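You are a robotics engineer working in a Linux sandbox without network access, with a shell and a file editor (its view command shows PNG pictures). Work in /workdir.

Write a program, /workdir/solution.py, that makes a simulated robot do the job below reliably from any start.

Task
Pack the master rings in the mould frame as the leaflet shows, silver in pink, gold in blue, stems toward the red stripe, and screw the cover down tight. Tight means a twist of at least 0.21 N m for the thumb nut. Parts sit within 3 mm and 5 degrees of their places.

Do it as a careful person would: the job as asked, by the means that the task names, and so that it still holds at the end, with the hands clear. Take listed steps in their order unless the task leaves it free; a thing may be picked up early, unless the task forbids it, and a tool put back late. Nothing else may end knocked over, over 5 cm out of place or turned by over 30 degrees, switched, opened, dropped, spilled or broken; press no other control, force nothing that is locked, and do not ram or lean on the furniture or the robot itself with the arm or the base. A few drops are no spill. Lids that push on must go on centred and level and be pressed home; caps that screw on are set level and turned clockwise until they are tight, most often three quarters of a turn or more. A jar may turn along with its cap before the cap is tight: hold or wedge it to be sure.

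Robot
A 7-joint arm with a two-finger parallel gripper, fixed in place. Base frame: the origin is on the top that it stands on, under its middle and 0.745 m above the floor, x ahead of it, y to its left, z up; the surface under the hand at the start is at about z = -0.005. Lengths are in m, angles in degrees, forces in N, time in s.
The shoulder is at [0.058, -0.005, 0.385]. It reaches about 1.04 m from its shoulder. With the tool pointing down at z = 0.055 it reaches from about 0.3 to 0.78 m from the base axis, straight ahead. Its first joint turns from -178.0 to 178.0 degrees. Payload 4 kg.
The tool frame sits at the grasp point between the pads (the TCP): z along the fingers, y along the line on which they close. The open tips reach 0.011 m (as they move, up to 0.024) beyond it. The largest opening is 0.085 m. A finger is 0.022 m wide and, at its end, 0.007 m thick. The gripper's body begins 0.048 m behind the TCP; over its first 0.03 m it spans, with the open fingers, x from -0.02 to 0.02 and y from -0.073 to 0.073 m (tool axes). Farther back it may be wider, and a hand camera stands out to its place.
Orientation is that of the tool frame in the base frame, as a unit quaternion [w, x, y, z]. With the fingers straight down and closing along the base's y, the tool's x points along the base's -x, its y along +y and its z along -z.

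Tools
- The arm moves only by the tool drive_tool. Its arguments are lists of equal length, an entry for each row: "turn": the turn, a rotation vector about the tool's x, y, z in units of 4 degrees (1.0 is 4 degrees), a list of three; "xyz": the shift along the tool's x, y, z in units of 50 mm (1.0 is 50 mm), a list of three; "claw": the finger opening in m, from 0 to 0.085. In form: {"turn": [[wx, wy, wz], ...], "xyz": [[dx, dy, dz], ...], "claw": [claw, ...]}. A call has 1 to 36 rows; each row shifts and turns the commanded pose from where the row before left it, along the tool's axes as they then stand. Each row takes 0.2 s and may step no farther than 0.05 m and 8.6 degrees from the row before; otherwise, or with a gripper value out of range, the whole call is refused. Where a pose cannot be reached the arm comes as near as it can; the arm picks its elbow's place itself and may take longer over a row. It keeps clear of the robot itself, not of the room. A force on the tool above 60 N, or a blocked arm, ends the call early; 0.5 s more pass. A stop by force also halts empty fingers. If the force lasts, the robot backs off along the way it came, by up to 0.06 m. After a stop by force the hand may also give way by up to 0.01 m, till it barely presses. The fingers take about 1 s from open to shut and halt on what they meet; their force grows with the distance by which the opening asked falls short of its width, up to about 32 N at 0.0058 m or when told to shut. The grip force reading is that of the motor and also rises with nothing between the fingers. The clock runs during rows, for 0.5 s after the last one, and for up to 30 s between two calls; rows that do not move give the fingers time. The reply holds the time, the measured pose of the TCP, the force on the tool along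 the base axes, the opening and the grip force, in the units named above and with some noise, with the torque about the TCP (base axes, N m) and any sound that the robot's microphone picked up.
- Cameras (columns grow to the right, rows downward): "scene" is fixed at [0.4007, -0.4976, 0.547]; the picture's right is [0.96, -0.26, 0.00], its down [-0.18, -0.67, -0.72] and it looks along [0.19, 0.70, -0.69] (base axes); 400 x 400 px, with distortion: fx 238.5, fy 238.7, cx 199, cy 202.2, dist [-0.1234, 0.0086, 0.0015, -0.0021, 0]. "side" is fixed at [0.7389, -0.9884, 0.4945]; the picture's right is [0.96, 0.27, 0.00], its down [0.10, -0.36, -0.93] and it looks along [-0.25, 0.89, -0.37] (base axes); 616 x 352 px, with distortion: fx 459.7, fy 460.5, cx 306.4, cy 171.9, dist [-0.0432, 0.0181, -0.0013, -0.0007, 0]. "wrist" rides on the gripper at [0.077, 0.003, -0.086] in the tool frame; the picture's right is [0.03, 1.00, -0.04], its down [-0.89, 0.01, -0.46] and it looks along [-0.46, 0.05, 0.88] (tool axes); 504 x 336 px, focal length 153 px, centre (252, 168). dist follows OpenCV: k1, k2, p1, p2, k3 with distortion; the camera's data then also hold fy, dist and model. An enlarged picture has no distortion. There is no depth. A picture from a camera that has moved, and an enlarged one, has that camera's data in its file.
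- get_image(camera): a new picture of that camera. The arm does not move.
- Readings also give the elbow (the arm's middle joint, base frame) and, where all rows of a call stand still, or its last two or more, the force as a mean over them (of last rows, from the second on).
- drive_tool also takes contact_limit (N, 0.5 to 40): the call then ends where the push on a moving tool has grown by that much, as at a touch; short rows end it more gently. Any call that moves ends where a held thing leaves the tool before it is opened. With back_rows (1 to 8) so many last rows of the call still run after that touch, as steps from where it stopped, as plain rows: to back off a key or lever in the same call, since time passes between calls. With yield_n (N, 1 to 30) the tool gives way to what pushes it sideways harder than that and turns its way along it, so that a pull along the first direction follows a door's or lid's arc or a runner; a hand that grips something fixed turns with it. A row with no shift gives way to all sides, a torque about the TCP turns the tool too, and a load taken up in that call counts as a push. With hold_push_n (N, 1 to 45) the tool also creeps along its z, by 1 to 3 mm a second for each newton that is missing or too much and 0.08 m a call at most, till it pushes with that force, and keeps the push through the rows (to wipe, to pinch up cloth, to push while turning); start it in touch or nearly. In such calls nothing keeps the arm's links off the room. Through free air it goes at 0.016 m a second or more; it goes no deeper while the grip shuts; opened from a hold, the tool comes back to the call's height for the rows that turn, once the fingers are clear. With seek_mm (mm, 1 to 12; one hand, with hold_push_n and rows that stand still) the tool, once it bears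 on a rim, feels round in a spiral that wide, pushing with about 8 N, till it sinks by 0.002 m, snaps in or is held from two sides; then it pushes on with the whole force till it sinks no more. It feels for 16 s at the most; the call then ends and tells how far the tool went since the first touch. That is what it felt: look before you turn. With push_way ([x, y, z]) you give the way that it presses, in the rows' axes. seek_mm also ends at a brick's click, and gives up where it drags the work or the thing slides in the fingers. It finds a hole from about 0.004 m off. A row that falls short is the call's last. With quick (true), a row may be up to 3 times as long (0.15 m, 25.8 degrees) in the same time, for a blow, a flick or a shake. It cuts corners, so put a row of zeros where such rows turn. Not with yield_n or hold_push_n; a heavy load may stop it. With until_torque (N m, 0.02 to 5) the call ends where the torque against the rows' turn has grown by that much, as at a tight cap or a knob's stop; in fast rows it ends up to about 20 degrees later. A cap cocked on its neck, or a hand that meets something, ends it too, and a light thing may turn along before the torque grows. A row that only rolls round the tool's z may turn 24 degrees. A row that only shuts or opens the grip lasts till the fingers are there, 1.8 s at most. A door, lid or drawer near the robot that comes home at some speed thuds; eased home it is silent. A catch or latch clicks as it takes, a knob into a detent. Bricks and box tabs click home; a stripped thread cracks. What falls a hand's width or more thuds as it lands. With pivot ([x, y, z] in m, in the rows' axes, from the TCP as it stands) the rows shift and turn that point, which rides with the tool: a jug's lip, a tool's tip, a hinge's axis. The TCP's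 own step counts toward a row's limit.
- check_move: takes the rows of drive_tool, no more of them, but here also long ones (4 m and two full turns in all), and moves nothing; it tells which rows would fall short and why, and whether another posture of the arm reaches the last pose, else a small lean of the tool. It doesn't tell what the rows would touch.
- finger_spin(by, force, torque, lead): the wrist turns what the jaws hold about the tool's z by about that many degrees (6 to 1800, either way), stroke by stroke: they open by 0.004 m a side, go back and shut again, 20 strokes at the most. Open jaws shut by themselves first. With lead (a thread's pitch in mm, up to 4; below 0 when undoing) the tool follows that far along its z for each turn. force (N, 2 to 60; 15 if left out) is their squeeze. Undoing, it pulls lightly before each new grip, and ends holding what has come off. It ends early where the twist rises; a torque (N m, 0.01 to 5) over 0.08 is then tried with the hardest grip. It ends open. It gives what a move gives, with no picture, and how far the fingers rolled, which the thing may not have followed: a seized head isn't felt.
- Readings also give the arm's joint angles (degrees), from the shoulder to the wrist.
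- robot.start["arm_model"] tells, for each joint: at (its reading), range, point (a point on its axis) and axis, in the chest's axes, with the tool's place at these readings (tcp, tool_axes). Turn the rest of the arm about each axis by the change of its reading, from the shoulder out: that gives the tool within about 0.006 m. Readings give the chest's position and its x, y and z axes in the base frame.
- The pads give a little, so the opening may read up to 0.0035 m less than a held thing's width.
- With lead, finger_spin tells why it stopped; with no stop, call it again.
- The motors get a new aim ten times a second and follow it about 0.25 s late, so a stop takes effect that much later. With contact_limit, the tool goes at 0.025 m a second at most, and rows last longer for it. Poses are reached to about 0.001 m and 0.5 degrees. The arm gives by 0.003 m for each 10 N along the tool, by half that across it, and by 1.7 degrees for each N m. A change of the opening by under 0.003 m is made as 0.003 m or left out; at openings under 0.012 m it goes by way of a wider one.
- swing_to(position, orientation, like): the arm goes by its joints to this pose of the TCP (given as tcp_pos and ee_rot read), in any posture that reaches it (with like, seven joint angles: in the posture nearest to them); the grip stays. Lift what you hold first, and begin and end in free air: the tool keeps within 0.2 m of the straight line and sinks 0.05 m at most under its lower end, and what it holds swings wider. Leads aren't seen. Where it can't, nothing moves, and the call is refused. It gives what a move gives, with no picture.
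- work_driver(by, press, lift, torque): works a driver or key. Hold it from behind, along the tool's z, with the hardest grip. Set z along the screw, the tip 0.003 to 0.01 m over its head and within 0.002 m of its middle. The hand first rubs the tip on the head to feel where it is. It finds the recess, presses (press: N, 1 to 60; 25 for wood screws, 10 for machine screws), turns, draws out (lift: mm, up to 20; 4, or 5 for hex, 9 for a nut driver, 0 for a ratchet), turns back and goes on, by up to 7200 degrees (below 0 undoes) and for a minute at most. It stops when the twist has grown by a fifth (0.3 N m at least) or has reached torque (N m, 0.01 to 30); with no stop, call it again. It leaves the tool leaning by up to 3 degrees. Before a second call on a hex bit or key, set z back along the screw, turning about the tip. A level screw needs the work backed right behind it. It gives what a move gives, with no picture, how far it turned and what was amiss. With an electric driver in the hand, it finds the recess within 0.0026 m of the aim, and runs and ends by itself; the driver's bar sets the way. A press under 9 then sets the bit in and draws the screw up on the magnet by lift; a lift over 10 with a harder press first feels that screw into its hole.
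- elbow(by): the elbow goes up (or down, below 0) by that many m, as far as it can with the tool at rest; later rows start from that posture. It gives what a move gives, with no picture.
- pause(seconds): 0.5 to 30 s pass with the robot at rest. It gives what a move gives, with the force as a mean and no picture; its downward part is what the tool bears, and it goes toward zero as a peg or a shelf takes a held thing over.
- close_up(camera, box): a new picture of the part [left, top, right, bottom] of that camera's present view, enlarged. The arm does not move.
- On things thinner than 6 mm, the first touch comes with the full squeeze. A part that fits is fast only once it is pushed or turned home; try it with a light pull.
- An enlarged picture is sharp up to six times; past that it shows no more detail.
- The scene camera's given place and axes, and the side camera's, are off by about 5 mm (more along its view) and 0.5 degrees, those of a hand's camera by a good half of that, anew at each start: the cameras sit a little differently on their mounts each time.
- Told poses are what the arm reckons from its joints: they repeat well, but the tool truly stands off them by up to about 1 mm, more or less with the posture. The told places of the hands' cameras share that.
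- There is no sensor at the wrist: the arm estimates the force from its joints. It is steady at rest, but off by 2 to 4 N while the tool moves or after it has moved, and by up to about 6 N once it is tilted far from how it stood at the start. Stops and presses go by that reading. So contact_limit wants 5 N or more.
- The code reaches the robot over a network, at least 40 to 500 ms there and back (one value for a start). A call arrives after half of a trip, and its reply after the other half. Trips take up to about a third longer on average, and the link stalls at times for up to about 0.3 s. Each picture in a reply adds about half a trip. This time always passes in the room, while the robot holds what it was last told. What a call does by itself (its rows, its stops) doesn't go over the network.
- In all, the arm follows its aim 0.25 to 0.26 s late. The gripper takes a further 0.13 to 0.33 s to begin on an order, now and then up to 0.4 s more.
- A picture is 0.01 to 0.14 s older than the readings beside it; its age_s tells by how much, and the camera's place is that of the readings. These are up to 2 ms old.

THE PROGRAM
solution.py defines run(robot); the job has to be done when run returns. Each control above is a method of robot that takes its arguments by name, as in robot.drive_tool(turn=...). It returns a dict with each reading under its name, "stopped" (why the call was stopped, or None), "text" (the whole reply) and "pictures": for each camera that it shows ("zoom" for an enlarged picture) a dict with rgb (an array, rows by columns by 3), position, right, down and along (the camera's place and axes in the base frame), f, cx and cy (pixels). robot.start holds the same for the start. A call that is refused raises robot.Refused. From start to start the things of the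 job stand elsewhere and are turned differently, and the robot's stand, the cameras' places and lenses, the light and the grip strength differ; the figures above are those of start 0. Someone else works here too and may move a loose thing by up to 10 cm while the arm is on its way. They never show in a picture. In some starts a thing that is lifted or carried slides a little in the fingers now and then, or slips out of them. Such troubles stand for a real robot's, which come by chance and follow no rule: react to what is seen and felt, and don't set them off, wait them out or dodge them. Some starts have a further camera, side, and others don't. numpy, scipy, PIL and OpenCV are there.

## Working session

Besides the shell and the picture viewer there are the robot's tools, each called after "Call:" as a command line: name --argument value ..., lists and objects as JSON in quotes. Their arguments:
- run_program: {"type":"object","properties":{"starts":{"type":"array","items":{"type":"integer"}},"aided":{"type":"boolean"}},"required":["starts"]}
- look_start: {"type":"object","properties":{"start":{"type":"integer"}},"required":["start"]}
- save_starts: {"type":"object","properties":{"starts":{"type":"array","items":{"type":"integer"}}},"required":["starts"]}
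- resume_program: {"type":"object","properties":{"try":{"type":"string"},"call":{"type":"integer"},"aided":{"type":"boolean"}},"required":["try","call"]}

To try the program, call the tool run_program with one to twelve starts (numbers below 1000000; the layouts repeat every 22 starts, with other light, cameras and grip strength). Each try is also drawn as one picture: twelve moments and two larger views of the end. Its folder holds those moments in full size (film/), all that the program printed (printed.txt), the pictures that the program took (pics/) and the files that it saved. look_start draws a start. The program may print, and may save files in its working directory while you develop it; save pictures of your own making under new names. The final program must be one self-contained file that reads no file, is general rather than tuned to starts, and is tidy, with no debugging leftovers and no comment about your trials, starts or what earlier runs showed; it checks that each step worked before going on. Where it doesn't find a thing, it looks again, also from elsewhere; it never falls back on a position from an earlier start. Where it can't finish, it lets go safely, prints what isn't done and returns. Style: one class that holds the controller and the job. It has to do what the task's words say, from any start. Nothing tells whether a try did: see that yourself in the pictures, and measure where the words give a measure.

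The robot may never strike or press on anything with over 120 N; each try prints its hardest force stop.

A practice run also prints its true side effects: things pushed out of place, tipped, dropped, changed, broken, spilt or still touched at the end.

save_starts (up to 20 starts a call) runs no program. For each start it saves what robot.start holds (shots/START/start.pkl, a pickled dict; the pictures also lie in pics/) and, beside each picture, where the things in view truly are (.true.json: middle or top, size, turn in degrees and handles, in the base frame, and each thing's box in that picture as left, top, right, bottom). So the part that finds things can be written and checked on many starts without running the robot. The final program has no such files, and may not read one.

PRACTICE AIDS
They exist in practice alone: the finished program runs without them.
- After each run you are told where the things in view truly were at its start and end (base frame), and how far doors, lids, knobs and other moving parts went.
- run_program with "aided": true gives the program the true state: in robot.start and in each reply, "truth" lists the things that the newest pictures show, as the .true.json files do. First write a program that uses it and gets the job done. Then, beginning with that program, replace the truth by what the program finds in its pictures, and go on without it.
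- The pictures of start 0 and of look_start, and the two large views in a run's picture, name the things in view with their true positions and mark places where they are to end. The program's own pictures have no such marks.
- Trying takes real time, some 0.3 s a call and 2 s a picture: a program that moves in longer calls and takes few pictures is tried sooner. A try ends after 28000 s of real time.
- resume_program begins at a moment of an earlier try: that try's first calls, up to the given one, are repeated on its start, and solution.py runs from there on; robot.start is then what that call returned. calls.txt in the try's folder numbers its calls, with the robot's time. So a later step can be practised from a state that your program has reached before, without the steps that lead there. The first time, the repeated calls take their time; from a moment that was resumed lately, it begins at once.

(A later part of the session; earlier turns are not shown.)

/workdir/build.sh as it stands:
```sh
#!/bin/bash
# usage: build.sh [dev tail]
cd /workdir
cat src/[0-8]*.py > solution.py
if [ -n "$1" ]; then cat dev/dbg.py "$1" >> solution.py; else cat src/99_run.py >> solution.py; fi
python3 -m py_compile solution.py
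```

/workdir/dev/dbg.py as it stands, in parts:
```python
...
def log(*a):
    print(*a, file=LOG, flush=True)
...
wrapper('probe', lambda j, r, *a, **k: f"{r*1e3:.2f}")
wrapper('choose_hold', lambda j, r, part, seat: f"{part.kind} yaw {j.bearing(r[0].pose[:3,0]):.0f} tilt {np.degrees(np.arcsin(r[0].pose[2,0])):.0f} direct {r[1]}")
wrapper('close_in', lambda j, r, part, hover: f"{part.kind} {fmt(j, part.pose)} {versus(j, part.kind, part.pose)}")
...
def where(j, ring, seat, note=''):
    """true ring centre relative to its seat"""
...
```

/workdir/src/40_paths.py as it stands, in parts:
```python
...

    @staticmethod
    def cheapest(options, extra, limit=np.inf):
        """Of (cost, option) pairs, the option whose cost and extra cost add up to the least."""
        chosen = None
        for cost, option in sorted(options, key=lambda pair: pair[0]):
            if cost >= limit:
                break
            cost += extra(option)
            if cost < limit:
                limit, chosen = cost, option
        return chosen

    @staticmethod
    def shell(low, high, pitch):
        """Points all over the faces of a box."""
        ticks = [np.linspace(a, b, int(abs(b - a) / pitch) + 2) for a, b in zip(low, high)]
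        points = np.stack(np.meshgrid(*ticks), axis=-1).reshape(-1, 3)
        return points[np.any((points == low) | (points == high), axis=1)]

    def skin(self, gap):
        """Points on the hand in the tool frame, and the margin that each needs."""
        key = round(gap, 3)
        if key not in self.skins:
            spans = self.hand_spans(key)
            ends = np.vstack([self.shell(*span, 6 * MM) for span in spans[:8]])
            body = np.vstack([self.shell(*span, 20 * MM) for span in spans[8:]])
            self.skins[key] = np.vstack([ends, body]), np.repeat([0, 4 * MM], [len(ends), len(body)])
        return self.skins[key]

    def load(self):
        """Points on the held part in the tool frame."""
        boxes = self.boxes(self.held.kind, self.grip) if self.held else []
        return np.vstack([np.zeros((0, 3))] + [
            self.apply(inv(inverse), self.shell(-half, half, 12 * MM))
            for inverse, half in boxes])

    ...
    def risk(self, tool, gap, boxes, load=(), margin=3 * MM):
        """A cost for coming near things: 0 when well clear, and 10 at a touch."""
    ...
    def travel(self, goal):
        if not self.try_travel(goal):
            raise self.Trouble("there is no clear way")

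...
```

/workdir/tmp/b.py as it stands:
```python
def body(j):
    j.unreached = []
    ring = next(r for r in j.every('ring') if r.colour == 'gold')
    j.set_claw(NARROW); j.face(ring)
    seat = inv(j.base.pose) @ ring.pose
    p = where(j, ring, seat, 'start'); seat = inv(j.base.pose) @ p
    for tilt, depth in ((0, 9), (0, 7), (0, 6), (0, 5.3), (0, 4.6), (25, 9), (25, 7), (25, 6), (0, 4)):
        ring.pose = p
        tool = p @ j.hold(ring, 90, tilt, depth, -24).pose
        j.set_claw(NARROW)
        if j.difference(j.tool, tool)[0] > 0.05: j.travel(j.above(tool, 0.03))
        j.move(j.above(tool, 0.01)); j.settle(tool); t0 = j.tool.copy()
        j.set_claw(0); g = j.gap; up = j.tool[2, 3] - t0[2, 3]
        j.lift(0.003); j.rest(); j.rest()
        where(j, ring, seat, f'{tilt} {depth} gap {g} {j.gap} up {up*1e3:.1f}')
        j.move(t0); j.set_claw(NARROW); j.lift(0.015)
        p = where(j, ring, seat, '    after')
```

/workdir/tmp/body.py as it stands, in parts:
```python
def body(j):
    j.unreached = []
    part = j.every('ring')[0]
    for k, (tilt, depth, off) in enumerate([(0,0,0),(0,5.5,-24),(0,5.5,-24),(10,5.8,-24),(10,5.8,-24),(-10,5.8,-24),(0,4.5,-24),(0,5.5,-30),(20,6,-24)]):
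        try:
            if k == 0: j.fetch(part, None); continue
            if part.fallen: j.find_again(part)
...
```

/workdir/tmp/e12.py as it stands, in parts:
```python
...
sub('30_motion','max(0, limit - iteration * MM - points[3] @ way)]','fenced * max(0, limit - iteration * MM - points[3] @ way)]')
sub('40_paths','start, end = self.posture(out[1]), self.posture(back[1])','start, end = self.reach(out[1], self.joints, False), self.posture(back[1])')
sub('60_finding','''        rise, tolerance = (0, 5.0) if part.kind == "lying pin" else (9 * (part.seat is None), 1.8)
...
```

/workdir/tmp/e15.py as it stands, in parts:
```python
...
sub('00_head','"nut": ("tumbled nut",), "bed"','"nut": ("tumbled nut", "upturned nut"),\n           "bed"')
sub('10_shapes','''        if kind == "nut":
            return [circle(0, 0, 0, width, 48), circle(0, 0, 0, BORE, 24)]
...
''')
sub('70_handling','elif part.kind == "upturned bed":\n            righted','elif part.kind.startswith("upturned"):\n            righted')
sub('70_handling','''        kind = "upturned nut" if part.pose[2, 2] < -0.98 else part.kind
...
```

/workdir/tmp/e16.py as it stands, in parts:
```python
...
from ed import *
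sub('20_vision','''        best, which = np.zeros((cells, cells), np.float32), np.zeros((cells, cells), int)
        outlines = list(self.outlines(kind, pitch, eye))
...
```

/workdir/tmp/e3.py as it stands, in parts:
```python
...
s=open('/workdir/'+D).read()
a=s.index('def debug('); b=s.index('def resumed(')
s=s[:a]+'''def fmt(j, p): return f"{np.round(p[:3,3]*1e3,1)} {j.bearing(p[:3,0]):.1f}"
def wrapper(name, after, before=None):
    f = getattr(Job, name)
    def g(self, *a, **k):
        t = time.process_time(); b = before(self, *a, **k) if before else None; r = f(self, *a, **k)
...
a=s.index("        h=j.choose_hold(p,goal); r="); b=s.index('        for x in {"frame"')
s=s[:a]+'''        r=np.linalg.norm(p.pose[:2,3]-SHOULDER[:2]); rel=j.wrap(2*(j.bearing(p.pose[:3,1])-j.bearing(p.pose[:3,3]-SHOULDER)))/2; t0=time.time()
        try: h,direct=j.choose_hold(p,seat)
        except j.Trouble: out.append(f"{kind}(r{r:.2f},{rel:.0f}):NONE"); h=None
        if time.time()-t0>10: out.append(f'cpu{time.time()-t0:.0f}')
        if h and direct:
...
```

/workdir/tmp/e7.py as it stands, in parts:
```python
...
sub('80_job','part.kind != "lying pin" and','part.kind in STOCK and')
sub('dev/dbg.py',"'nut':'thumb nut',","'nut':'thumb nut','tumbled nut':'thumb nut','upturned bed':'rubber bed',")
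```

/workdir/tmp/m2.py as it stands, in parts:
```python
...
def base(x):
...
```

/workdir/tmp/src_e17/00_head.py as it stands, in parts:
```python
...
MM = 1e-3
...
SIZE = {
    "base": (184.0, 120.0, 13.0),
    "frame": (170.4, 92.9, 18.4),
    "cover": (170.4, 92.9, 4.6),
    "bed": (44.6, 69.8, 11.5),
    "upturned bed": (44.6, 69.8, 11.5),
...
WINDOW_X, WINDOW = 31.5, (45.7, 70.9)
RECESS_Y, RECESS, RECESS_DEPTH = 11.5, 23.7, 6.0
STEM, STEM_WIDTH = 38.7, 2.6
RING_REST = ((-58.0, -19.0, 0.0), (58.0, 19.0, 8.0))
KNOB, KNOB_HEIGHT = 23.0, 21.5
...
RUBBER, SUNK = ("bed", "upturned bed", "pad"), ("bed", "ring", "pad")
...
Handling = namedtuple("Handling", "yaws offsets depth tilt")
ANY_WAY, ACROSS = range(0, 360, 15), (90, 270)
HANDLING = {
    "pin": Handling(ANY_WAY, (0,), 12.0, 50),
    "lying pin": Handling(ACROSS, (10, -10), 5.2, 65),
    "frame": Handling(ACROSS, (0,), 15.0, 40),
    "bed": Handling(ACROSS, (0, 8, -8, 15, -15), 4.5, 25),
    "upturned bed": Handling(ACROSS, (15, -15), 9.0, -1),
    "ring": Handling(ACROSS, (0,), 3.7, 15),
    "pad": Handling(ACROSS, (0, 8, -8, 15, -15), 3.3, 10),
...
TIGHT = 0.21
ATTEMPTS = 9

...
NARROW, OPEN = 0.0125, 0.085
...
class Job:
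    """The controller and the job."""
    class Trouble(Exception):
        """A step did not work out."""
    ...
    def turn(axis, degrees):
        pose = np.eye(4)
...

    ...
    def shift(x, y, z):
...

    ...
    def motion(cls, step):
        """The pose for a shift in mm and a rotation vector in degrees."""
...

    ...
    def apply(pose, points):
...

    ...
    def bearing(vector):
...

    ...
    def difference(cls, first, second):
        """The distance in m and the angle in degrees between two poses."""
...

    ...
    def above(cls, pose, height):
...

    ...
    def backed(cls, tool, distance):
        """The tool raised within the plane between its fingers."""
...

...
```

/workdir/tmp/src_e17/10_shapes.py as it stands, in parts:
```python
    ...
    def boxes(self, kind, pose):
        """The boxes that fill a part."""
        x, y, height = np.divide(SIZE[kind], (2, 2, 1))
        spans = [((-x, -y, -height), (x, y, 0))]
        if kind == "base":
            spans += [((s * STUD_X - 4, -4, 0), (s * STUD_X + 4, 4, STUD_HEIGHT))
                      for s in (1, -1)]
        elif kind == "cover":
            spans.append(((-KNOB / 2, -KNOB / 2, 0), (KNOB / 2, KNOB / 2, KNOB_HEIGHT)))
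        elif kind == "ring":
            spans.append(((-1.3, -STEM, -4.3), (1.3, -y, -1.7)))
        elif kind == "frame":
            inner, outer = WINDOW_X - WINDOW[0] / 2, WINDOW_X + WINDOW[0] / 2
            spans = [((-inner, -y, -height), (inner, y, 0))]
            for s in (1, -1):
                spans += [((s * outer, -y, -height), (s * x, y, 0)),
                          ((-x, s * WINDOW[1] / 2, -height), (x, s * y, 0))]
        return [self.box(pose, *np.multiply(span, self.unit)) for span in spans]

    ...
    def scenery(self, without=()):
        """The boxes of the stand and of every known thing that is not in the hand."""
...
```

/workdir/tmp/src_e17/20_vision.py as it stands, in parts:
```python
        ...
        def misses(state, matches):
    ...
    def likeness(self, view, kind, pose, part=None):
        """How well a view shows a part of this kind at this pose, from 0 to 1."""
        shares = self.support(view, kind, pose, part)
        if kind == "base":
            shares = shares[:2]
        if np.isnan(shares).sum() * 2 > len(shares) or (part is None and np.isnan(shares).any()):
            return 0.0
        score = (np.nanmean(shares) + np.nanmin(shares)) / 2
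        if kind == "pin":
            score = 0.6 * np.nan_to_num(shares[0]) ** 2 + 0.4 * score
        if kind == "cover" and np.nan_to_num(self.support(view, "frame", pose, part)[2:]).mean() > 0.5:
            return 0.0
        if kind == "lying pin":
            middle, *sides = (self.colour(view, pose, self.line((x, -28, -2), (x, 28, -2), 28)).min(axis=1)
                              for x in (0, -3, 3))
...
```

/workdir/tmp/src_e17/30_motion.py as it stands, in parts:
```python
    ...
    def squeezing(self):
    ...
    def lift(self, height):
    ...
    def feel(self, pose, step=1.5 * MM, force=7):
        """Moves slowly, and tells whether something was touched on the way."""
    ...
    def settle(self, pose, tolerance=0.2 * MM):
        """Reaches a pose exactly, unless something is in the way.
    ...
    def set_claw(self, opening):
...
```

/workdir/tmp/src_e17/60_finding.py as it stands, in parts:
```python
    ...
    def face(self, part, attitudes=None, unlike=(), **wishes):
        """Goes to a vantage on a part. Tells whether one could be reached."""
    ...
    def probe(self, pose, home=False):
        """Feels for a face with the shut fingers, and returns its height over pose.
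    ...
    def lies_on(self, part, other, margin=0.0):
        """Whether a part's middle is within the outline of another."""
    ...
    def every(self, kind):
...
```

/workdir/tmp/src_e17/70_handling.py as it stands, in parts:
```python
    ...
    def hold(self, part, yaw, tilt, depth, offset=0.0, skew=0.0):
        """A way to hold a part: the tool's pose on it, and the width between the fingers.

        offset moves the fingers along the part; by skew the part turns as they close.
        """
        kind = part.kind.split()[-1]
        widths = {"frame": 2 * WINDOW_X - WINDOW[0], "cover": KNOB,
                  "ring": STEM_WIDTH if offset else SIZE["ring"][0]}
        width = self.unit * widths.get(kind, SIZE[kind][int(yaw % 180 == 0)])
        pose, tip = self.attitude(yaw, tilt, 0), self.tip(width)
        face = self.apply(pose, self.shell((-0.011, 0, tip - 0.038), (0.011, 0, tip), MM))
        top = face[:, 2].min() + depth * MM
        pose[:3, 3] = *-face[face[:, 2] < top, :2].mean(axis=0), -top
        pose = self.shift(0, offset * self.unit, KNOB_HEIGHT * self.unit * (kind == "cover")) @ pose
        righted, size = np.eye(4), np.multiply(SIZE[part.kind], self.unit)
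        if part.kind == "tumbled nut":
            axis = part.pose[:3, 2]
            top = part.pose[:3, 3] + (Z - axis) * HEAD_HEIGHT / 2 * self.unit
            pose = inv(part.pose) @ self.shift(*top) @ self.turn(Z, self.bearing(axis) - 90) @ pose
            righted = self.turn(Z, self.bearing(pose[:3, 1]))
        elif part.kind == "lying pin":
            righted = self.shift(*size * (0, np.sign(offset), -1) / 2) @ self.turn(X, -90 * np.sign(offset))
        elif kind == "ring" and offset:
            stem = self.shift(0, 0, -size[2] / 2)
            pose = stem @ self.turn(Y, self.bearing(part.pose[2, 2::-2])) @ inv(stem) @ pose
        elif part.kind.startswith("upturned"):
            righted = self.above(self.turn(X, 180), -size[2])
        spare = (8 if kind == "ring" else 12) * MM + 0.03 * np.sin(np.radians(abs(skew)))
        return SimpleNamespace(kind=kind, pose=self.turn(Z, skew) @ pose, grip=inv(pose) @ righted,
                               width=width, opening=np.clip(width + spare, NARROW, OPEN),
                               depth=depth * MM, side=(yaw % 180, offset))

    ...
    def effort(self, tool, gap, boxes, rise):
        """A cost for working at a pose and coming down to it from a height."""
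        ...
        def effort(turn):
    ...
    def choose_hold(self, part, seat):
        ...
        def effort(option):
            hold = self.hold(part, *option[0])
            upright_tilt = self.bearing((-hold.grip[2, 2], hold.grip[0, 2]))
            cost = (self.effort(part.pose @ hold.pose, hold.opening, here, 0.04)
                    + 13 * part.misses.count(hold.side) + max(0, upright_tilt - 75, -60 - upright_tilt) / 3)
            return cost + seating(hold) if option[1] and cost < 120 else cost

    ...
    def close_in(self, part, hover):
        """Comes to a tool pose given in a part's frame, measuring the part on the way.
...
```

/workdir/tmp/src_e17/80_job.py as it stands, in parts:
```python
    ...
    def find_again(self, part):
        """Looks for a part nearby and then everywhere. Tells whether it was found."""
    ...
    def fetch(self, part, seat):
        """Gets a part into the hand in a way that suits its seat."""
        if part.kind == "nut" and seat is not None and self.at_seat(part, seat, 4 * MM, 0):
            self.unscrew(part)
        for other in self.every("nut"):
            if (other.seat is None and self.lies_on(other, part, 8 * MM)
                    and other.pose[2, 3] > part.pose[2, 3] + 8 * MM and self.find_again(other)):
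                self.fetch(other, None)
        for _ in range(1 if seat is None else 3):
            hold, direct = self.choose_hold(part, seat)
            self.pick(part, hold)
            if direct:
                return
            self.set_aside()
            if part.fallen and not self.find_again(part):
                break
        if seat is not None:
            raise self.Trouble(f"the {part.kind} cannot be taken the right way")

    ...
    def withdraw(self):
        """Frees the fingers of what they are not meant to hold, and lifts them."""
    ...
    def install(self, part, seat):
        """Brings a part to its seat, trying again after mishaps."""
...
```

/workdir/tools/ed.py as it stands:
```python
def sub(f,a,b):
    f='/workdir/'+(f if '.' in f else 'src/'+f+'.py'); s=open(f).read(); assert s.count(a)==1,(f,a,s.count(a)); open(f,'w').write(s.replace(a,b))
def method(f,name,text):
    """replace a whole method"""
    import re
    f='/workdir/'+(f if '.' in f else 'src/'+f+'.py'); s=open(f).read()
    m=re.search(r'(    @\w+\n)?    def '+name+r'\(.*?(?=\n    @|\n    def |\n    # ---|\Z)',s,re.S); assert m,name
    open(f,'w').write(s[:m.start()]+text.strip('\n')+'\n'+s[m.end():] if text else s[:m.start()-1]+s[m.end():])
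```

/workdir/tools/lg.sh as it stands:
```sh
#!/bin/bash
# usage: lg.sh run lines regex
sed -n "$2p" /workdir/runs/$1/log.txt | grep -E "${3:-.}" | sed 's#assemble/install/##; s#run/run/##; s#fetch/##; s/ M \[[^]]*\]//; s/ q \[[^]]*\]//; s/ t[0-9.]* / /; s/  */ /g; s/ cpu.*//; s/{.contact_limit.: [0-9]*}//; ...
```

```bash
cd /workdir && python3 - <<'E'
import sys; sys.path.insert(0,'tools')
from ed import *
sub('00_head','STEM, STEM_WIDTH = 38.7, 2.6\n','STEM, STEM_WIDTH, STEM_HOLDS = 38.7, 2.6, (-19, -25, -31)\n')
sub('00_head','ATTEMPTS = 9','ATTEMPTS = 12')
sub('00_head','"ring": Handling(ACROSS, (0,), 3.7, 15)','"ring": Handling(ACROSS, (0,), 3.9, 15)')
sub('10_shapes','''            spans.append(((-1.3, -STEM, -4.3), (1.3, -y, -1.7)))
''','''            spans = [((-a, -b, -height), (a, b, 0)) for a, b in ((x, 4), (8, 8), (4, y))]
            spans.append(((-1.3, -STEM, -4.3), (1.3, -y, -1.7)))
''')
sub('70_handling','''        offset moves the fingers along the part; by skew the part turns as they close.
        """
        kind = part.kind.split()[-1]
        widths = {"frame": 2 * WINDOW_X - WINDOW[0], "cover": KNOB,
                  "ring": STEM_WIDTH if offset else SIZE["ring"][0]}
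''','''        offset moves the fingers along their width; by skew the part turns as they close.
        """
        kind, by_stem = part.kind.split()[-1], offset in STEM_HOLDS
        widths = {"frame": 2 * WINDOW_X - WINDOW[0], "cover": KNOB,
                  "ring": STEM_WIDTH if by_stem else SIZE["ring"][0]}
''')
sub('70_handling','''        pose = self.shift(0, offset * self.unit, KNOB_HEIGHT * self.unit * (kind == "cover")) @ pose
''','''        pose[:3, 3] += self.apply(self.turn(Z, yaw % 180), (offset, 0, KNOB_HEIGHT * (kind == "cover"))) * self.unit
''')
sub('70_handling','''        elif kind == "ring" and offset:
            stem = self.shift(0, 0, -size[2] / 2)
            pose = stem @ self.turn(Y, self.bearing(part.pose[2, 2::-2])) @ inv(stem) @ pose
''','''        elif by_stem:
            stem = self.shift(0, 0, -size[2] / 2)
            righted = stem @ self.turn(Y, self.bearing(part.pose[2, 2::-2])) @ inv(stem)
            pose = righted @ pose
''')
sub('70_handling','spare = (8 if kind == "ring" else 12)','spare = (6 if kind == "ring" else 12)')
sub('70_handling','opening=np.clip(width + spare, NARROW, OPEN)','opening=min(width + spare, OPEN)')
method('70_handling','styles','''
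    @staticmethod
    def styles(part, direct):
        """The arguments of hold, with their costs, for seating a part directly or for shifting it."""
        kind, handling, skews = part.kind, HANDLING[part.kind], (0,)
        sides = [(abs(offset) / 20, yaw, offset) for yaw in handling.yaws for offset in handling.offsets]
        if kind in ("bed", "pad") and not direct:
            sides, skews = sides + [(5, 0, 0), (5, 180, 0)], (0, 8, -8, 15, -15)
        elif kind == "ring" and not direct:
            sides = [(abs(offset) / 4, yaw, offset) for yaw in ANY_WAY for offset in (0, 8, -8)]
            sides += [(2, yaw, offset) for yaw in ACROSS for offset in STEM_HOLDS]
        elif kind == "ring" and part.pose[2, 2] < 0.997:
            return
        for (cost, yaw, offset), skew, tilt in itertools.product(sides, skews, range(-40, 66, 5)):
            depth, fits = handling.depth + min(abs(tilt) / 20, 1.5), True
            if direct:
                fits = abs(tilt) <= handling.tilt
            elif kind in RUBBER:
                depth, fits = 9.0, kind != "upturned bed" or offset * tilt * (180 - yaw) <= 0
            elif offset in STEM_HOLDS:
                depth += 1.4
            elif kind == "ring":
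                fits = offset == 0 or abs(tilt) <= 5
            if fits:
                yield cost + max(tilt / 10, -tilt / 6) + abs(skew) / 4, (yaw, tilt, depth, offset, skew)
''')
sub('70_handling','''            upright_tilt = self.bearing((-hold.grip[2, 2], hold.grip[0, 2]))
            cost = (self.effort(part.pose @ hold.pose, hold.opening, here, 0.04)
                    + 13 * part.misses.count(hold.side) + max(0, upright_tilt - 75, -60 - upright_tilt) / 3)
''','''            tool, upright_tilt = part.pose @ hold.pose, self.bearing((-hold.grip[2, 2], hold.grip[0, 2]))
            cost = (self.effort(tool, hold.opening, here, 0.04) + 13 * part.misses.count(hold.side)
                    + max(0, upright_tilt - 75, -60 - upright_tilt) / 3)
            if part.kind == "ring" and cost < 120:
                cost += max(self.risk(self.backed(tool, rise * MM), hold.opening, here) for rise in (2.5, 6))
''')
method('70_handling','pick','''
    def pick(self, part, hold, direct):
        """Takes a part and lifts it clear.

        A ring leaves little room for error: the fingers feel for its top, or for what it lies on.
        """
        hover = inv(part.pose) @ self.backed(part.pose @ hold.pose, hold.depth + 0.022)
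        self.set_claw(max(NARROW, hold.opening))
        self.close_in(part, hover)
        if part.kind == "ring" and direct:
            part.pose = self.above(part.pose, np.clip(self.probe(part.pose), -2 * MM, 2 * MM))
            self.travel(part.pose @ hover)
        self.set_claw(hold.opening)
        tool, beyond = part.pose @ hold.pose, 2 * MM * (part.kind == "ring" and not direct)
        self.settle(self.backed(tool, hold.depth + 2 * MM), 0.4 * MM)
        part.misses.append(hold.side)
        touched = self.feel(self.backed(tool, -beyond), 1.5 * MM if beyond else 3 * MM)
        if self.difference(self.tool, self.backed(tool, -beyond / 2))[0] > 2 * MM + beyond / 2:
            raise self.Trouble(f"the fingers do not get round the {part.kind}")
        if (part.kind in SUNK and not (touched or beyond or self.lies_on(part, self.base))
                and self.difference(self.tool, tool)[0] > 0.4 * MM):
            self.settle(tool, 0.25 * MM)
        self.set_claw(hold.width - 3.5 * MM if part.kind in RUBBER else 0)
        if abs(self.gap - hold.width) > min(4 * MM, hold.width / 2) or not self.squeezing():
            raise self.Trouble(f"the fingers missed the {part.kind}")
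        part.kind, part.fallen = hold.kind, False
        part.pose = part.origin = tool @ hold.grip
        self.held, self.grip, self.width = part, hold.grip.copy(), hold.width
        self.grip[::2, 3] = (inv(self.tool) @ part.pose)[::2, 3]
        for x in {"frame": (-50, -25, 0, 25, 50), "bed": (0,)}.get(part.kind, ()):
            self.vacated.append(self.apply(part.pose, X * x * self.unit)[:2])
        self.lift(0.035)
        part.misses = []
''')
sub('80_job','self.pick(part, hold)','self.pick(part, hold, direct)')
sub('dev/dbg.py','''direct {r[1]}")''','''direct {r[1]} side {r[0].side}")''')
E
cat > dev/t_lab.py <<'E'
class Again(Exception): pass
def body(j):
    j.unreached = []
    rng = np.random.default_rng(SEED)
    ring = next(r for r in j.every('ring') if r.seat is None and r.colour == COLOUR)
    seat = j.shift(*np.multiply((WINDOW_X * (1 if COLOUR == 'gold' else -1), RECESS_Y, 11.5), j.unit))
    real, troubles, init = Job.place, [], Job.Trouble.__init__
    def counted(s, *a): init(s, *a); troubles.append(a[0].replace('the ', '').replace('ring', '').replace('fingers', '').strip()[:9])
    Job.Trouble.__init__ = counted
    choose = Job.choose_hold
    def chosen(s, part, seat):
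        h, d = choose(s, part, seat); troubles.append('D' if d else f'{h.side}'); return h, d
    Job.choose_hold = chosen
    def drop(s, seat):
        k = rng.choice(SPREADS)
        off = s.motion((*rng.normal(0, k, 2), rng.uniform(12, 30) + 2 * k, 0, 0, rng.normal(0, 1.5 * k + 3)))
        tool = s.base.pose @ seat @ off @ inv(s.grip)
        while s.risk(tool, s.gap + 0.006, s.scenery(), [s.load()]) > 0.1 and tool[2, 3] < 0.2: tool = s.above(tool, 0.005)
        s.travel(tool); s.held = None; ring.pose, ring.fallen = s.tool @ s.grip, True
        s.set_claw(s.gap + 0.005); raise Again
    for n in range(COUNT + 1):
        Job.place = drop if n < COUNT else real
        log('LAB', n); j.withdraw(); j.face(j.base); troubles.clear(); t = time.time()
        where(j, ring, seat, f'{n}:')
        try: j.find_again(ring); j.install(ring, seat); print('     seated', *troubles); break
        except Again: print('     ', *troubles, round(time.time() - t))
        except j.Trouble as e: print('     FAILED', e, *troubles); break
E
(echo "SEED, COLOUR, COUNT, SPREADS = 1, 'gold', 8, (6, 10, 15)"; cat dev/t_lab.py) > tmp/b.py; python3 tools/resume.py 051_start76 602 tmp/b.py
```

```text
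(no output)
```

Call:
resume_program --try "051_start76" --call 602 --aided true

```text
start 76: the program ran to its end; ended at 1669 s after 454 calls; force stops 0; side effects: none; picture: runs/054_start76/film.png
truly, at the start (base frame, m): mould clamp base middle [0.517, -0.132, 0.019], turned -45.0 degrees; double mould frame middle [0.668, -0.314, 0.002], turned 146.0 degrees; cover plate middle [0.38, 0.037, 0.006], turned 139.0 degrees; guide pin middle [0.622, -0.026, 0.015], turned 161.0 degrees; rubber bed middle [0.269, -0.111, -0.001], turned -83.0 degrees; master ring middle [0.762, -0.263, 0.016], turned 131.0 degrees; rubber pad middle [0.311, 0.16, 0.008], turned -65.0 degrees; guide pin middle [0.593, -0.002, 0.015], turned 48.0 degrees; rubber bed middle [0.484, 0.272, -0.001], turned -100.0 degrees; master ring middle [0.724, -0.219, 0.016], turned 132.0 degrees; rubber pad middle [0.892, -0.271, 0.008], turned -66.0 degrees; thumb nut middle [0.772, -0.206, 0.0], turned -146.0 degrees; thumb nut middle [0.648, -0.165, 0.0], turned 155.0 degrees; ring rest middle [0.733, -0.249, 0.005], turned 132.0 degrees; pin block middle [0.575, 0.012, 0.0], turned 141.0 degrees; leaflet middle [0.714, 0.087, 0.135], turned -42.0 degrees
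truly, at the end (base frame, m): mould clamp base middle [0.517, -0.132, 0.019], turned -45.0 degrees; double mould frame middle [0.518, -0.132, 0.015], turned -44.0 degrees; cover plate middle [0.38, 0.037, 0.006], turned 139.0 degrees; guide pin middle [0.492, -0.157, 0.017], turned -105.0 degrees; rubber bed middle [0.496, -0.111, 0.011], turned -44.0 degrees; master ring middle [0.495, -0.113, 0.014], turned -44.0 degrees; rubber pad middle [0.311, 0.16, 0.008], turned -65.0 degrees; guide pin middle [0.542, -0.107, 0.017], turned 165.0 degrees; rubber bed middle [0.539, -0.153, 0.011], turned -44.0 degrees; master ring middle [0.537, -0.154, 0.014], turned -45.0 degrees; rubber pad middle [0.892, -0.271, 0.008], turned -66.0 degrees; thumb nut middle [0.772, -0.206, 0.0], turned -146.0 degrees; thumb nut middle [0.648, -0.165, 0.0], turned 155.0 degrees; pin block middle [0.575, 0.012, 0.0], turned 141.0 degrees; ring rest middle [0.733, -0.25, 0.005], turned 132.0 degrees; leaflet middle [0.714, 0.087, 0.135], turned -42.0 degrees
0: [ -4.2 -15.2   9. ] -2 tilt 8 | F [0.8, 1.0, -1.8]
      (90, -25) D 82
1: [7.9 3.2 6. ] 17 tilt 0 | F [0.9, 2.0, -2.0]
      (15, -8) missed cannot be (15, 0) D 162
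2: [ 2.  -2.6  6. ] 23 tilt 0 | F [0.9, 2.9, -1.3]
      (0, 8) missed cannot be cannot be (135, 0) D 235
3: [0.3 3.  5. ] -2 tilt 3 | F [1.5, 1.3, -1.1]
     seated
real 584 cpu 138 MB 213
```

```bash
cd /workdir && tools/lg.sh 054_start76 '1,$' 'LAB|choose_hold|DBG close_in ring|pick/feel|pick/lift|TROUBLE|pick/set_claw.* 2[0-9]\.[0-9] *($|stop)|DBG probe|set_aside/feel'; grep choose_hold runs/054_start76/log.txt | grep -o "cpu.*" | tr '\n' ' '
```

```text
LAB 0
DBG choose_hold ring yaw -92 tilt 15 direct False side (90, -25)
DBG close_in ring [ 531.7 -152.6 23.9] -47.5 TRUE [ 0.3 -0.2 0.7] yaw 0.5 tilt 8/6
#634 install/pick/feel 7  [ 515.7 -163.9 46.1] F [-1.2, 0.1, 2.6] gap 8.0 0.3 
#636 install/pick/lift 5 [ 516.2 -164. 78.6] F [-0.3, -0.5, -2.1] gap 2.7 20.1 
#648 install/set_aside/feel 5  [ 633.4 -315. 21. ] F [0.0, -0.2, -2.2] gap 2.7 20.3 
DBG choose_hold ring yaw 90 tilt 0 direct True side (90, 0)
DBG close_in ring [ 647.9 -300.2 -1.9] -44.9 TRUE [ 0.7 -0.1 0.7] yaw -0.1 tilt 0/0
DBG probe 0.15
#676 install/pick/feel 2  [ 647.5 -300.5 17.9] F [1.0, -0.1, -0.1] gap 26.7 0.0 
#682 install/pick/set_claw 2 [ 648.1 -300.3 18.2] F [0.6, -0.2, -0.6] gap 20.8 25.9 
#683 install/pick/lift 5 [ 647.9 -300.4 53.5] F [1.0, -0.7, -1.4] gap 20.8 25.6 
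LAB 1
DBG choose_hold ring yaw 15 tilt -5 direct False side (15, -8)
DBG close_in ring [ 553.5 -148.1 22.6] -28.1 TRUE [-0.1 -0.4 0.2] yaw 0.1 tilt 0/1
#721 install/pick/feel 6  [ 547.6 -146.2 44.1] F [-0.5, 0.6, 4.3] gap 26.5 0.2 
DBG TROUBLE the fingers missed the ring run/install/pick
DBG TROUBLE the ring cannot be reached run/install/choose_hold
DBG choose_hold ring yaw 15 tilt 35 direct False side (15, 0)
DBG close_in ring [ 553.6 -149.1 22.5] -28.9 TRUE [-0.6 0.5 0.5] yaw -0.1 tilt 0/1
#777 install/pick/feel 7  [ 547.9 -146.9 43.8] F [-0.7, 2.6, 4.3] gap 27.2 0.1 
#778 install/pick/set_claw 2 [ 547.8 -147.5 43.3] F [-0.6, 1.8, 3.8] gap 21.5 25.6 
#779 install/pick/lift 5 [ 547.9 -147.2 75.2] F [0.3, 4.0, -4.0] gap 21.5 25.6 
#786 install/set_aside/feel 5  [ 660.7 -313. 20.2] F [1.2, 3.0, -0.7] gap 21.5 26.2 
DBG choose_hold ring yaw 90 tilt 0 direct True side (90, 0)
DBG close_in ring [ 665.6 -314.1 -1.8] -36.2 TRUE [ 0.3 -0.1 0.7] yaw 0.2 tilt 0/0
DBG probe 0.17
#813 install/pick/feel 3  [ 666.1 -313.2 18. ] F [0.6, 2.2, -0.7] gap 26.7 0.0 
#822 install/pick/set_claw 2 [ 665.6 -314.2 18.3] F [2.2, 1.5, -0.9] gap 20.8 26.0 
#823 install/pick/lift 5 [ 665.7 -314.7 54. ] F [1.5, 0.7, -1.5] gap 20.8 25.3 
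LAB 2
DBG choose_hold ring yaw 180 tilt 0 direct False side (0, 8)
DBG close_in ring [ 527.3 -193.7 22.6] 158.4 TRUE [ -0. -21.9 -0.1] yaw 179.6 tilt 0/5
#873 install/pick/feel 6  [ 521.7 -191.8 43.9] F [0.2, 0.1, 3.2] gap 26.5 0.1 
DBG TROUBLE the fingers missed the ring run/install/pick
DBG TROUBLE the ring cannot be reached run/install/choose_hold
DBG TROUBLE the ring cannot be reached run/install/choose_hold
DBG choose_hold ring yaw -45 tilt -5 direct False side (135, 0)
DBG close_in ring [ 545. -148.7 22.3] -22.5 TRUE [ 0.1 -0.1 0.8] yaw 0.5 tilt 0/1
#972 install/pick/feel 6  [ 545.2 -149.9 41.7] F [1.9, -0.3, 1.7] gap 26.7 0.1 
#973 install/pick/set_claw 2 [ 545. -149.9 42. ] F [0.7, 0.9, 2.6] gap 21.5 25.6 
#974 install/pick/lift 5 [ 545.3 -149.6 76.3] F [0.8, -0.1, -1.1] gap 21.5 25.7 
#984 install/set_aside/feel 5  [ 647.9 -301.9 18.5] F [1.0, 0.4, -0.5] gap 21.5 25.8 
DBG choose_hold ring yaw 90 tilt 0 direct True side (90, 0)
DBG close_in ring [ 647.3 -300.8 -1.7] -9.3 TRUE [-0.2 -0.3 0.5] yaw 0.3 tilt 0/0
DBG probe 0.12
#1007 install/pick/feel 2  [ 647.4 -300.8 18.1] F [0.8, 1.5, -1.3] gap 26.7 0.1 
#1010 install/pick/set_claw 2 [ 647.6 -300.6 18.5] F [0.8, 0.8, -0.7] gap 21.3 26.3 
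#1011 install/pick/lift 5 [ 647.6 -300.5 53.7] F [0.9, 1.1, -1.7] gap 21.3 25.7 
LAB 3
DBG probe 0.11
cpu 2.7 cpu 0.1 cpu 3.2 cpu 3.2 cpu 0.1 cpu 3.2 cpu 3.2 cpu 0.1 
```

```bash
cd /workdir && tools/lg.sh 054_start76 '1,$' 'LAB|DBG sight ring|DBG measure ring|TROUBLE|shot .*sight|^#(722|874) ' | awk '/shot/{s=$3;next} /sight/{print s, $0; next} {print}' | sed 's/DBG //; s/ring gold //' | awk '/LAB 1/,/LAB 3/' | head -64
```

```text
LAB 1
10 sight r0.050 [ 549.4 -146.3 0.2] -26.1 [nan 1.]
11 sight r0.020 [ 551.1 -147.2 0.2] -26.9 [nan 1.]
measure ring [ 552.1 -146.4 6.1] -28.1 False TRUE [ 1.9 -4.2 12.8] yaw 0.1 tilt 0/14
12 sight r0.050 [ 552.3 -145.7 13.6] -28.2 [1. 1.]
13 sight r0.020 [ 554.3 -148.1 20. ] -28.1 [1. 1.]
measure ring [ 553.2 -148. 22.7] -28.1 True TRUE [ 0.2 -0.3 0.1] yaw 0.1 tilt 0/1
14 sight r0.015 [ 553.6 -148.1 21.1] -28.1 [1. 1.]
15 sight r0.015 [ 553.1 -148. 22. ] -28.1 [1. 1.]
measure ring [ 553.5 -148.1 22.6] -28.1 True TRUE [-0.1 -0.4 0.2] yaw 0.1 tilt 0/1
#722 install/pick/set_claw 2 [ 550. -143.7 46.8] F [1.5, 2.8, 6.0] gap 0.0 19.0 
TROUBLE the fingers missed the ring run/install/pick
18 sight r0.050 [ 550. -146.1 0.1] -26.3 [nan 1.]
19 sight r0.020 [ 556.5 -149.6 2. ] -28.6 [nan 1.]
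measure ring [ 554. -147.6 13.6] -28.3 True TRUE [ 1.2 -1.9 6.5] yaw -0.7 tilt 0/16
TROUBLE the ring cannot be reached run/install/choose_hold
22 sight r0.050 [ 554.8 -148.1 -0.7] -29.1 [nan 1.]
23 sight r0.020 [ 552.2 -146.7 -0.3] -26.1 [nan 1.]
measure ring [ 552.9 -146.7 4.5] -26.1 False TRUE [ 0.2 -7.1 9.1] yaw -2.9 tilt 0/30
24 sight r0.050 [ 553.2 -149.6 19.4] -28.7 [1. 1.]
25 sight r0.020 [ 552.1 -149.2 20.1] -28.7 [1. 1.]
measure ring [ 553.3 -149.3 22.6] -28.7 True TRUE [-0.4 0.7 0.3] yaw -0.3 tilt 0/1
26 sight r0.015 [ 553.5 -149.8 21.4] -28.8 [1. 1.]
27 sight r0.015 [ 553.5 -149.1 20.8] -28.8 [ 1. nan]
measure ring [ 553.5 -149.2 22.5] -28.9 True TRUE [-0.5 0.6 0.5] yaw -0.1 tilt 0/1
28 sight r0.015 [ 665.8 -314.2 -2. ] -31.7 [1. 0.83]
29 sight r0.015 [ 665.6 -314.2 -2. ] -36.3 [1. 1.]
measure ring [ 665.7 -314.1 -1.8] -36.1 True TRUE [ 0.2 -0.2 0.7] yaw 0.1 tilt 0/0
LAB 2
31 sight r0.050 NONE TRUE [ 1.4 3. 23.6] yaw 16.2 tilt 0/0
32 sight r0.050 NONE TRUE [ 1.4 3. 23.6] yaw 16.2 tilt 0/0
33 sight r0.050 [ 527.1 -194.4 12.6] 158.3 [nan 1.]
34 sight r0.020 [ 531. -192.8 14. ] 157.0 [nan 1.]
measure ring [ 527.1 -192.8 21.8] 158.3 True TRUE [ -0.3 -21.1 0.9] yaw 179.7 tilt 0/0
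35 sight r0.015 [ 527.2 -195.6 15.1] 160.5 [ nan 0.92]
36 sight r0.015 [ 523.6 -189.2 15.1] 158.4 [ nan 0.96]
measure ring [ 527. -194.2 22.6] 158.4 True TRUE [ -0. -22.5 -0.1] yaw 179.6 tilt 0/5
#874 install/pick/set_claw 2 [ 522.5 -195.9 47.8] F [-2.8, -2.1, 9.9] gap 0.0 16.1 
TROUBLE the fingers missed the ring run/install/pick
39 sight r0.050 [ 529.3 -194.5 -0.4] 159.0 [nan 1.]
40 sight r0.020 NONE TRUE [ 1.9 -26. 13.5] yaw 179.0 tilt 0/15
41 sight r0.020 [ 529.2 -194.5 -0.4] 158.1 [nan 1.]
measure ring [ 528.2 -193.7 -1.9] 156.9 False TRUE [ 2.1 -26.7 12.2] yaw -178.9 tilt 0/19
42 sight r0.050 [ 527.3 -193.7 12.6] 157.7 [ nan 0.92]
43 sight r0.020 [ 527.3 -194.2 12.6] 157.6 [ nan 0.96]
measure ring [ 527.1 -194.1 12. ] 157.5 True TRUE [ 0.8 -22.3 10.8] yaw -179.5 tilt 0/0
TROUBLE the ring cannot be reached run/install/choose_hold
46 sight r0.050 NONE TRUE [ 0.8 -22.3 23.6] yaw -179.5 tilt 0/0
47 sight r0.050 [ 526.2 -193.7 -0.7] 158.1 [ nan 0.86]
48 sight r0.020 [ 517.8 -190.3 4.7] 147.0 [nan 1.]
measure ring [ 520.8 -191.9 11.5] 148.6 False TRUE [ 0.5 -23.9 -1.6] yaw -170.6 tilt 0/21
49 sight r0.050 [ 528.1 -191.6 12.6] 157.7 [nan 1.]
50 sight r0.020 [ 527.8 -192.5 12.7] 157.6 [ nan 0.92]
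measure ring [ 527.8 -191.9 14.6] 157.7 True TRUE [ 0.5 -20. 8.3] yaw -179.7 tilt 0/0
TROUBLE the ring cannot be reached run/install/choose_hold
53 sight r0.050 [ 530.5 -192.9 -0.3] 159.6 [nan 1.]
54 sight r0.020 NONE TRUE [ 2. -24.2 14.1] yaw 178.4 tilt 0/15
55 sight r0.020 [ 522.6 -184.2 0.9] 141.7 [nan 1.]
measure ring [ 529.9 -183.2 -5.8] 149.9 False TRUE [ 0.2 -20.1 15.2] yaw -171.9 tilt 0/27
56 sight r0.050 [ 527.2 -191.6 12.6] 157.8 [nan 1.]
57 sight r0.020 [ 530.6 -194.5 13.4] 158.4 [nan 1.]
measure ring [ 526.7 -193. 22.2] 157.9 False TRUE [ -0.3 -21.4 0.3] yaw -179.9 tilt 0/1
58 sight r0.050 [ 544.2 -149.9 27.8] -22.2 [1. 0.96]
59 sight r0.020 [ 544.5 -149. 19.5] -22.3 [1. 1.]
```

```bash
cd /workdir && python3 - <<'E'
import sys; sys.path.insert(0,'tools')
from ed import *
sub('10_shapes','((-1.3, -STEM, -4.3), (1.3, -y, -1.7))','((-2, -STEM, -height), (2, -y, -1.5))')
sub('40_paths','''            ends = np.vstack([self.shell(*span, 6 * MM) for span in spans[:8]])
''','''            ends = np.vstack([self.shell(*span, 6 * MM) for span in spans[:8]] + [
                self.shell((*low[:2], high[2]), high, 2.5 * MM) for low, high in spans[:2]])
''')
sub('20_vision','''        if np.isnan(shares).sum() * 2 > len(shares) or (part is None and np.isnan(shares).any()):
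''','''        hidden = np.isnan(shares)
        if hidden.mean() > (0 if part is None else 0.5) or (kind == "ring" and hidden[0]):
''')
sub('70_handling','for offset in (0, 8, -8)]','for offset in (0, 7, -7)]')
sub('dev/t_lab.py',"tool = s.base.pose @ seat @ off","if norm(off[:2, 3]) < 0.006: off[:2, 3] *= 0.006 / norm(off[:2, 3])\n        tool = s.base.pose @ seat @ off")
E
(echo "SEED, COLOUR, COUNT, SPREADS = 2, 'gold', 12, (5, 10, 20)"; cat dev/t_lab.py) > tmp/b.py; python3 tools/resume.py 051_start77 809 tmp/b.py
```

```text
(no output)
```

Call:
resume_program --try "051_start77" --call 809 --aided true

```text
start 77: the program ran to its end; ended at 2734 s after 766 calls; force stops 0; side effects: none; picture: runs/055_start77/film.png
truly, at the start (base frame, m): mould clamp base middle [0.491, 0.157, 0.022], turned -17.0 degrees; double mould frame middle [0.263, 0.15, 0.004], turned -6.0 degrees; cover plate middle [0.523, -0.019, 0.008], turned -25.0 degrees; guide pin middle [0.649, 0.252, 0.018], turned -174.0 degrees; rubber bed middle [0.14, 0.451, 0.001], turned -124.0 degrees; master ring middle [0.429, 0.286, 0.017], turned -5.0 degrees; rubber pad middle [0.202, 0.267, 0.011], turned 19.0 degrees; guide pin middle [0.684, 0.263, 0.018], turned -42.0 degrees; rubber bed middle [0.024, 0.366, 0.001], turned -174.0 degrees; master ring middle [0.488, 0.272, 0.017], turned -12.0 degrees; rubber pad middle [0.735, 0.135, 0.011], turned 12.0 degrees; thumb nut middle [0.481, 0.355, 0.003], turned -177.0 degrees; thumb nut middle [0.712, 0.263, 0.018], turned -162.0 degrees; leaflet middle [0.478, 0.48, 0.125], turned -2.0 degrees; wooden block middle [0.202, 0.267, 0.002], turned 19.0 degrees; talc jar middle [0.051, 0.545, 0.044], turned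 23.0 degrees
truly, at the end (base frame, m): mould clamp base middle [0.491, 0.158, 0.022], turned -17.0 degrees; double mould frame middle [0.492, 0.158, 0.018], turned 163.0 degrees; cover plate middle [0.523, -0.019, 0.008], turned -25.0 degrees; guide pin middle [0.502, 0.192, 0.02], turned -136.0 degrees; rubber bed middle [0.463, 0.167, 0.014], turned -17.0 degrees; master ring middle [0.462, 0.165, 0.017], turned -17.0 degrees; rubber pad middle [0.202, 0.267, 0.011], turned 19.0 degrees; guide pin middle [0.482, 0.124, 0.02], turned -17.0 degrees; rubber bed middle [0.522, 0.15, 0.014], turned -17.0 degrees; master ring middle [0.522, 0.147, 0.017], turned 163.0 degrees; rubber pad middle [0.735, 0.135, 0.011], turned 12.0 degrees; thumb nut middle [0.481, 0.355, 0.003], turned -177.0 degrees; thumb nut middle [0.711, 0.263, 0.018], turned -162.0 degrees; ring rest middle [0.461, 0.292, 0.007], turned -12.0 degrees; pin block middle [0.706, 0.27, 0.003], turned 18.0 degrees; leaflet middle [0.478, 0.48, 0.125], turned -2.0 degrees
0: [5.8 1.2 5.4] 9 tilt 32 | F [1.5, 1.0, 0.3]
      (0, 0) do not ge (90, -19) do not ge (90, -25) D slipped o (75, 0) is not wh (45, 7) D 359
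1: [  7.5 -25.7   6.4] -176 tilt 146 | F [1.8, 0.1, -1.6]
      does not  (90, -19) do not ge (90, -25) do not ge (90, -31) do not ge (90, -25) missed (90, -31) missed does not  does not  (45, 7) has moved (0, 0) D 882
2: [ -0.  -25.5   7.4] 174 tilt 156 | F [1.3, -0.5, -0.2]
     seated
real 1349 cpu 265 MB 272
```

```bash
cd /workdir && tools/lg.sh 055_start77 '1,$' 'LAB|choose_hold|DBG close_in ring|pick/feel|TROUBLE|pick/set_claw.* 2[0-9]\.[0-9] *($|stop)|DBG probe' | sed 's/DBG //; s/install.//; s/ring //; s/ run.*//; s/direct //' | head -70; grep -nE "shot .*pick/close_in" runs/055_start77/log.txt | awk '{printf "%s ",$3}'
```

```text
LAB 0
choose_hold yaw 180 tilt 40 False side (0, 0)
close_in [526.2 158.6 23.7] -7.5 TRUE [0.3 0.8 0.6] yaw -0.5 tilt 32/32
#841 pick/feel 7  [522.8 159. 47. ] F [-0.1, -0.1, 3.2] gap 25.9 0.1 row 7 touch
TROUBLE the fingers do not get round the
choose_hold yaw 90 tilt -0 False side (90, -19)
close_in [525.5 159.4 23.7] -7.3 TRUE [1. 0.1 0.2] yaw -0.7 tilt 31/31
#881 pick/feel 7  [524.9 140.9 46.8] F [0.0, -0.8, 2.1] gap 7.9 0.1 row 7 touch
TROUBLE the fingers do not get round the
choose_hold yaw 89 tilt 5 False side (90, -25)
close_in [523.6 159.7 19.5] -5.0 TRUE [1.8 0.6 1.9] yaw 0.0 tilt 14/14
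#914 pick/feel 7  [522.7 138.4 44.8] F [1.1, -1.3, 5.8] gap 8.5 0.1 
choose_hold yaw -90 tilt 0 True side (90, 0)
close_in [ 23.5 364.3 1.1] -0.7 TRUE [-0.3 1. -0.2] yaw -0.3 tilt 0/0
probe 0.09
#956 pick/feel 2  [ 23.9 364.8 22.2] F [0.9, -0.5, 1.1] gap 26.8 0.0 
TROUBLE the slipped out of the fingers
choose_hold yaw -105 tilt 0 False side (75, 0)
TROUBLE the is not where it was
choose_hold yaw -135 tilt 0 False side (45, 7)
close_in [502.2 181.1 37.8] 54.9 TRUE [ 1.1 -1.4 -0.8] yaw -179.9 tilt 140/38
#1058 pick/feel 6  [502.4 174.3 55.7] F [1.0, -1.4, 2.1] gap 25.9 0.0 
choose_hold yaw 90 tilt 0 True side (90, 0)
close_in [310. 143.8 0.7] 60.9 TRUE [ 1.3 -0.9 0.1] yaw -179.9 tilt 180/0
probe 0.52
#1097 pick/feel 2  [309.6 143.2 21.4] F [2.2, -0.1, -0.1] gap 26.8 0.0 
LAB 1
probe 1.02
TROUBLE the does not sit in its place
choose_hold yaw -86 tilt 4 False side (90, -19)
close_in [528.1 158.7 23.5] -16.7 TRUE [0.8 0.5 1.5] yaw -179.3 tilt 135/45
#1179 pick/feel 7  [525.2 141.7 46.9] F [1.3, -0.2, 0.5] gap 7.9 0.4 row 7 touch
TROUBLE the fingers do not get round the
choose_hold yaw 90 tilt -0 False side (90, -25)
close_in [527. 159.7 23.3] -13.2 TRUE [0.9 0.6 0.8] yaw 179.2 tilt 147/33
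#1214 pick/feel 7  [523.4 135.9 44.5] F [1.1, -0.6, 1.3] gap 7.9 0.0 row 7 touch
TROUBLE the fingers do not get round the
choose_hold yaw -84 tilt 8 False side (90, -31)
close_in [527.6 159.5 23.4] -14.3 TRUE [0.4 0.7 1.2] yaw -179.7 tilt 147/35
#1244 pick/feel 7  [522.4 131.9 45.4] F [1.0, 1.6, 0.1] gap 8.5 0.7 row 7 touch
TROUBLE the fingers do not get round the
choose_hold yaw -87 tilt 4 False side (90, -25)
close_in [527.2 159.4 24.2] -13.8 TRUE [0.2 0.9 0.3] yaw 179.8 tilt 147/34
#1282 pick/feel 7  [522.5 136.6 45. ] F [0.1, 0.0, 0.2] gap 8.8 0.1 row 7 touch
#1283 pick/set_claw 2 [522.8 137.1 47.2] F [0.3, 1.1, -0.6] gap 0.0 28.5 row 2: the held thing left the tool
TROUBLE the fingers missed the
choose_hold yaw -87 tilt 4 False side (90, -31)
close_in [527.1 159.2 24.8] -13.9 TRUE [ 0. 1.1 -0.1] yaw -179.1 tilt 148/33
#1318 pick/feel 7  [521.6 131.1 44.7] F [1.5, 0.6, 0.7] gap 7.9 0.1 row 7 touch
#1319 pick/set_claw 2 [521.7 131.4 47.1] F [0.9, 1.3, 0.3] gap 0.0 29.0 row 2: the held thing left the tool
TROUBLE the fingers missed the
probe 0.82
TROUBLE the does not sit in its place
probe 0.22
TROUBLE the does not sit in its place
choose_hold yaw 45 tilt -5 False side (45, 7)
TROUBLE the has moved
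choose_hold yaw 180 tilt 45 False side (0, 0)
close_in [528.4 159.4 25.2] -11.4 TRUE [-0.1 1. -0.3] yaw 179.4 tilt 135/45
#1495 pick/feel 7  [521.8 161.1 46.9] F [0.6, -0.6, 5.9] gap 27.2 0.5 
choose_hold yaw -90 tilt 0 True side (90, 0)
close_in [ 23.1 364.6 2.2] -33.0 TRUE [-0.7 1.3 -1.3] yaw 180.0 tilt 180/0
probe -1.04
#1531 pick/feel 3  [ 23. 364.6 20.9] F [1.6, -0.3, 0.3] gap 26.8 0.0 
LAB 2
probe 0.12
5 6 13 14 21 22 23 24 34 35 36 37 49 50 51 52 65 66 73 74 81 82 89 90 97 98 125 126 136 137 138 139 
```

```bash
cd /workdir && python3 tools/show.py 3 1 055_start77:21 :49 :65 :73 :125 :138
```

```text
(no output)
```

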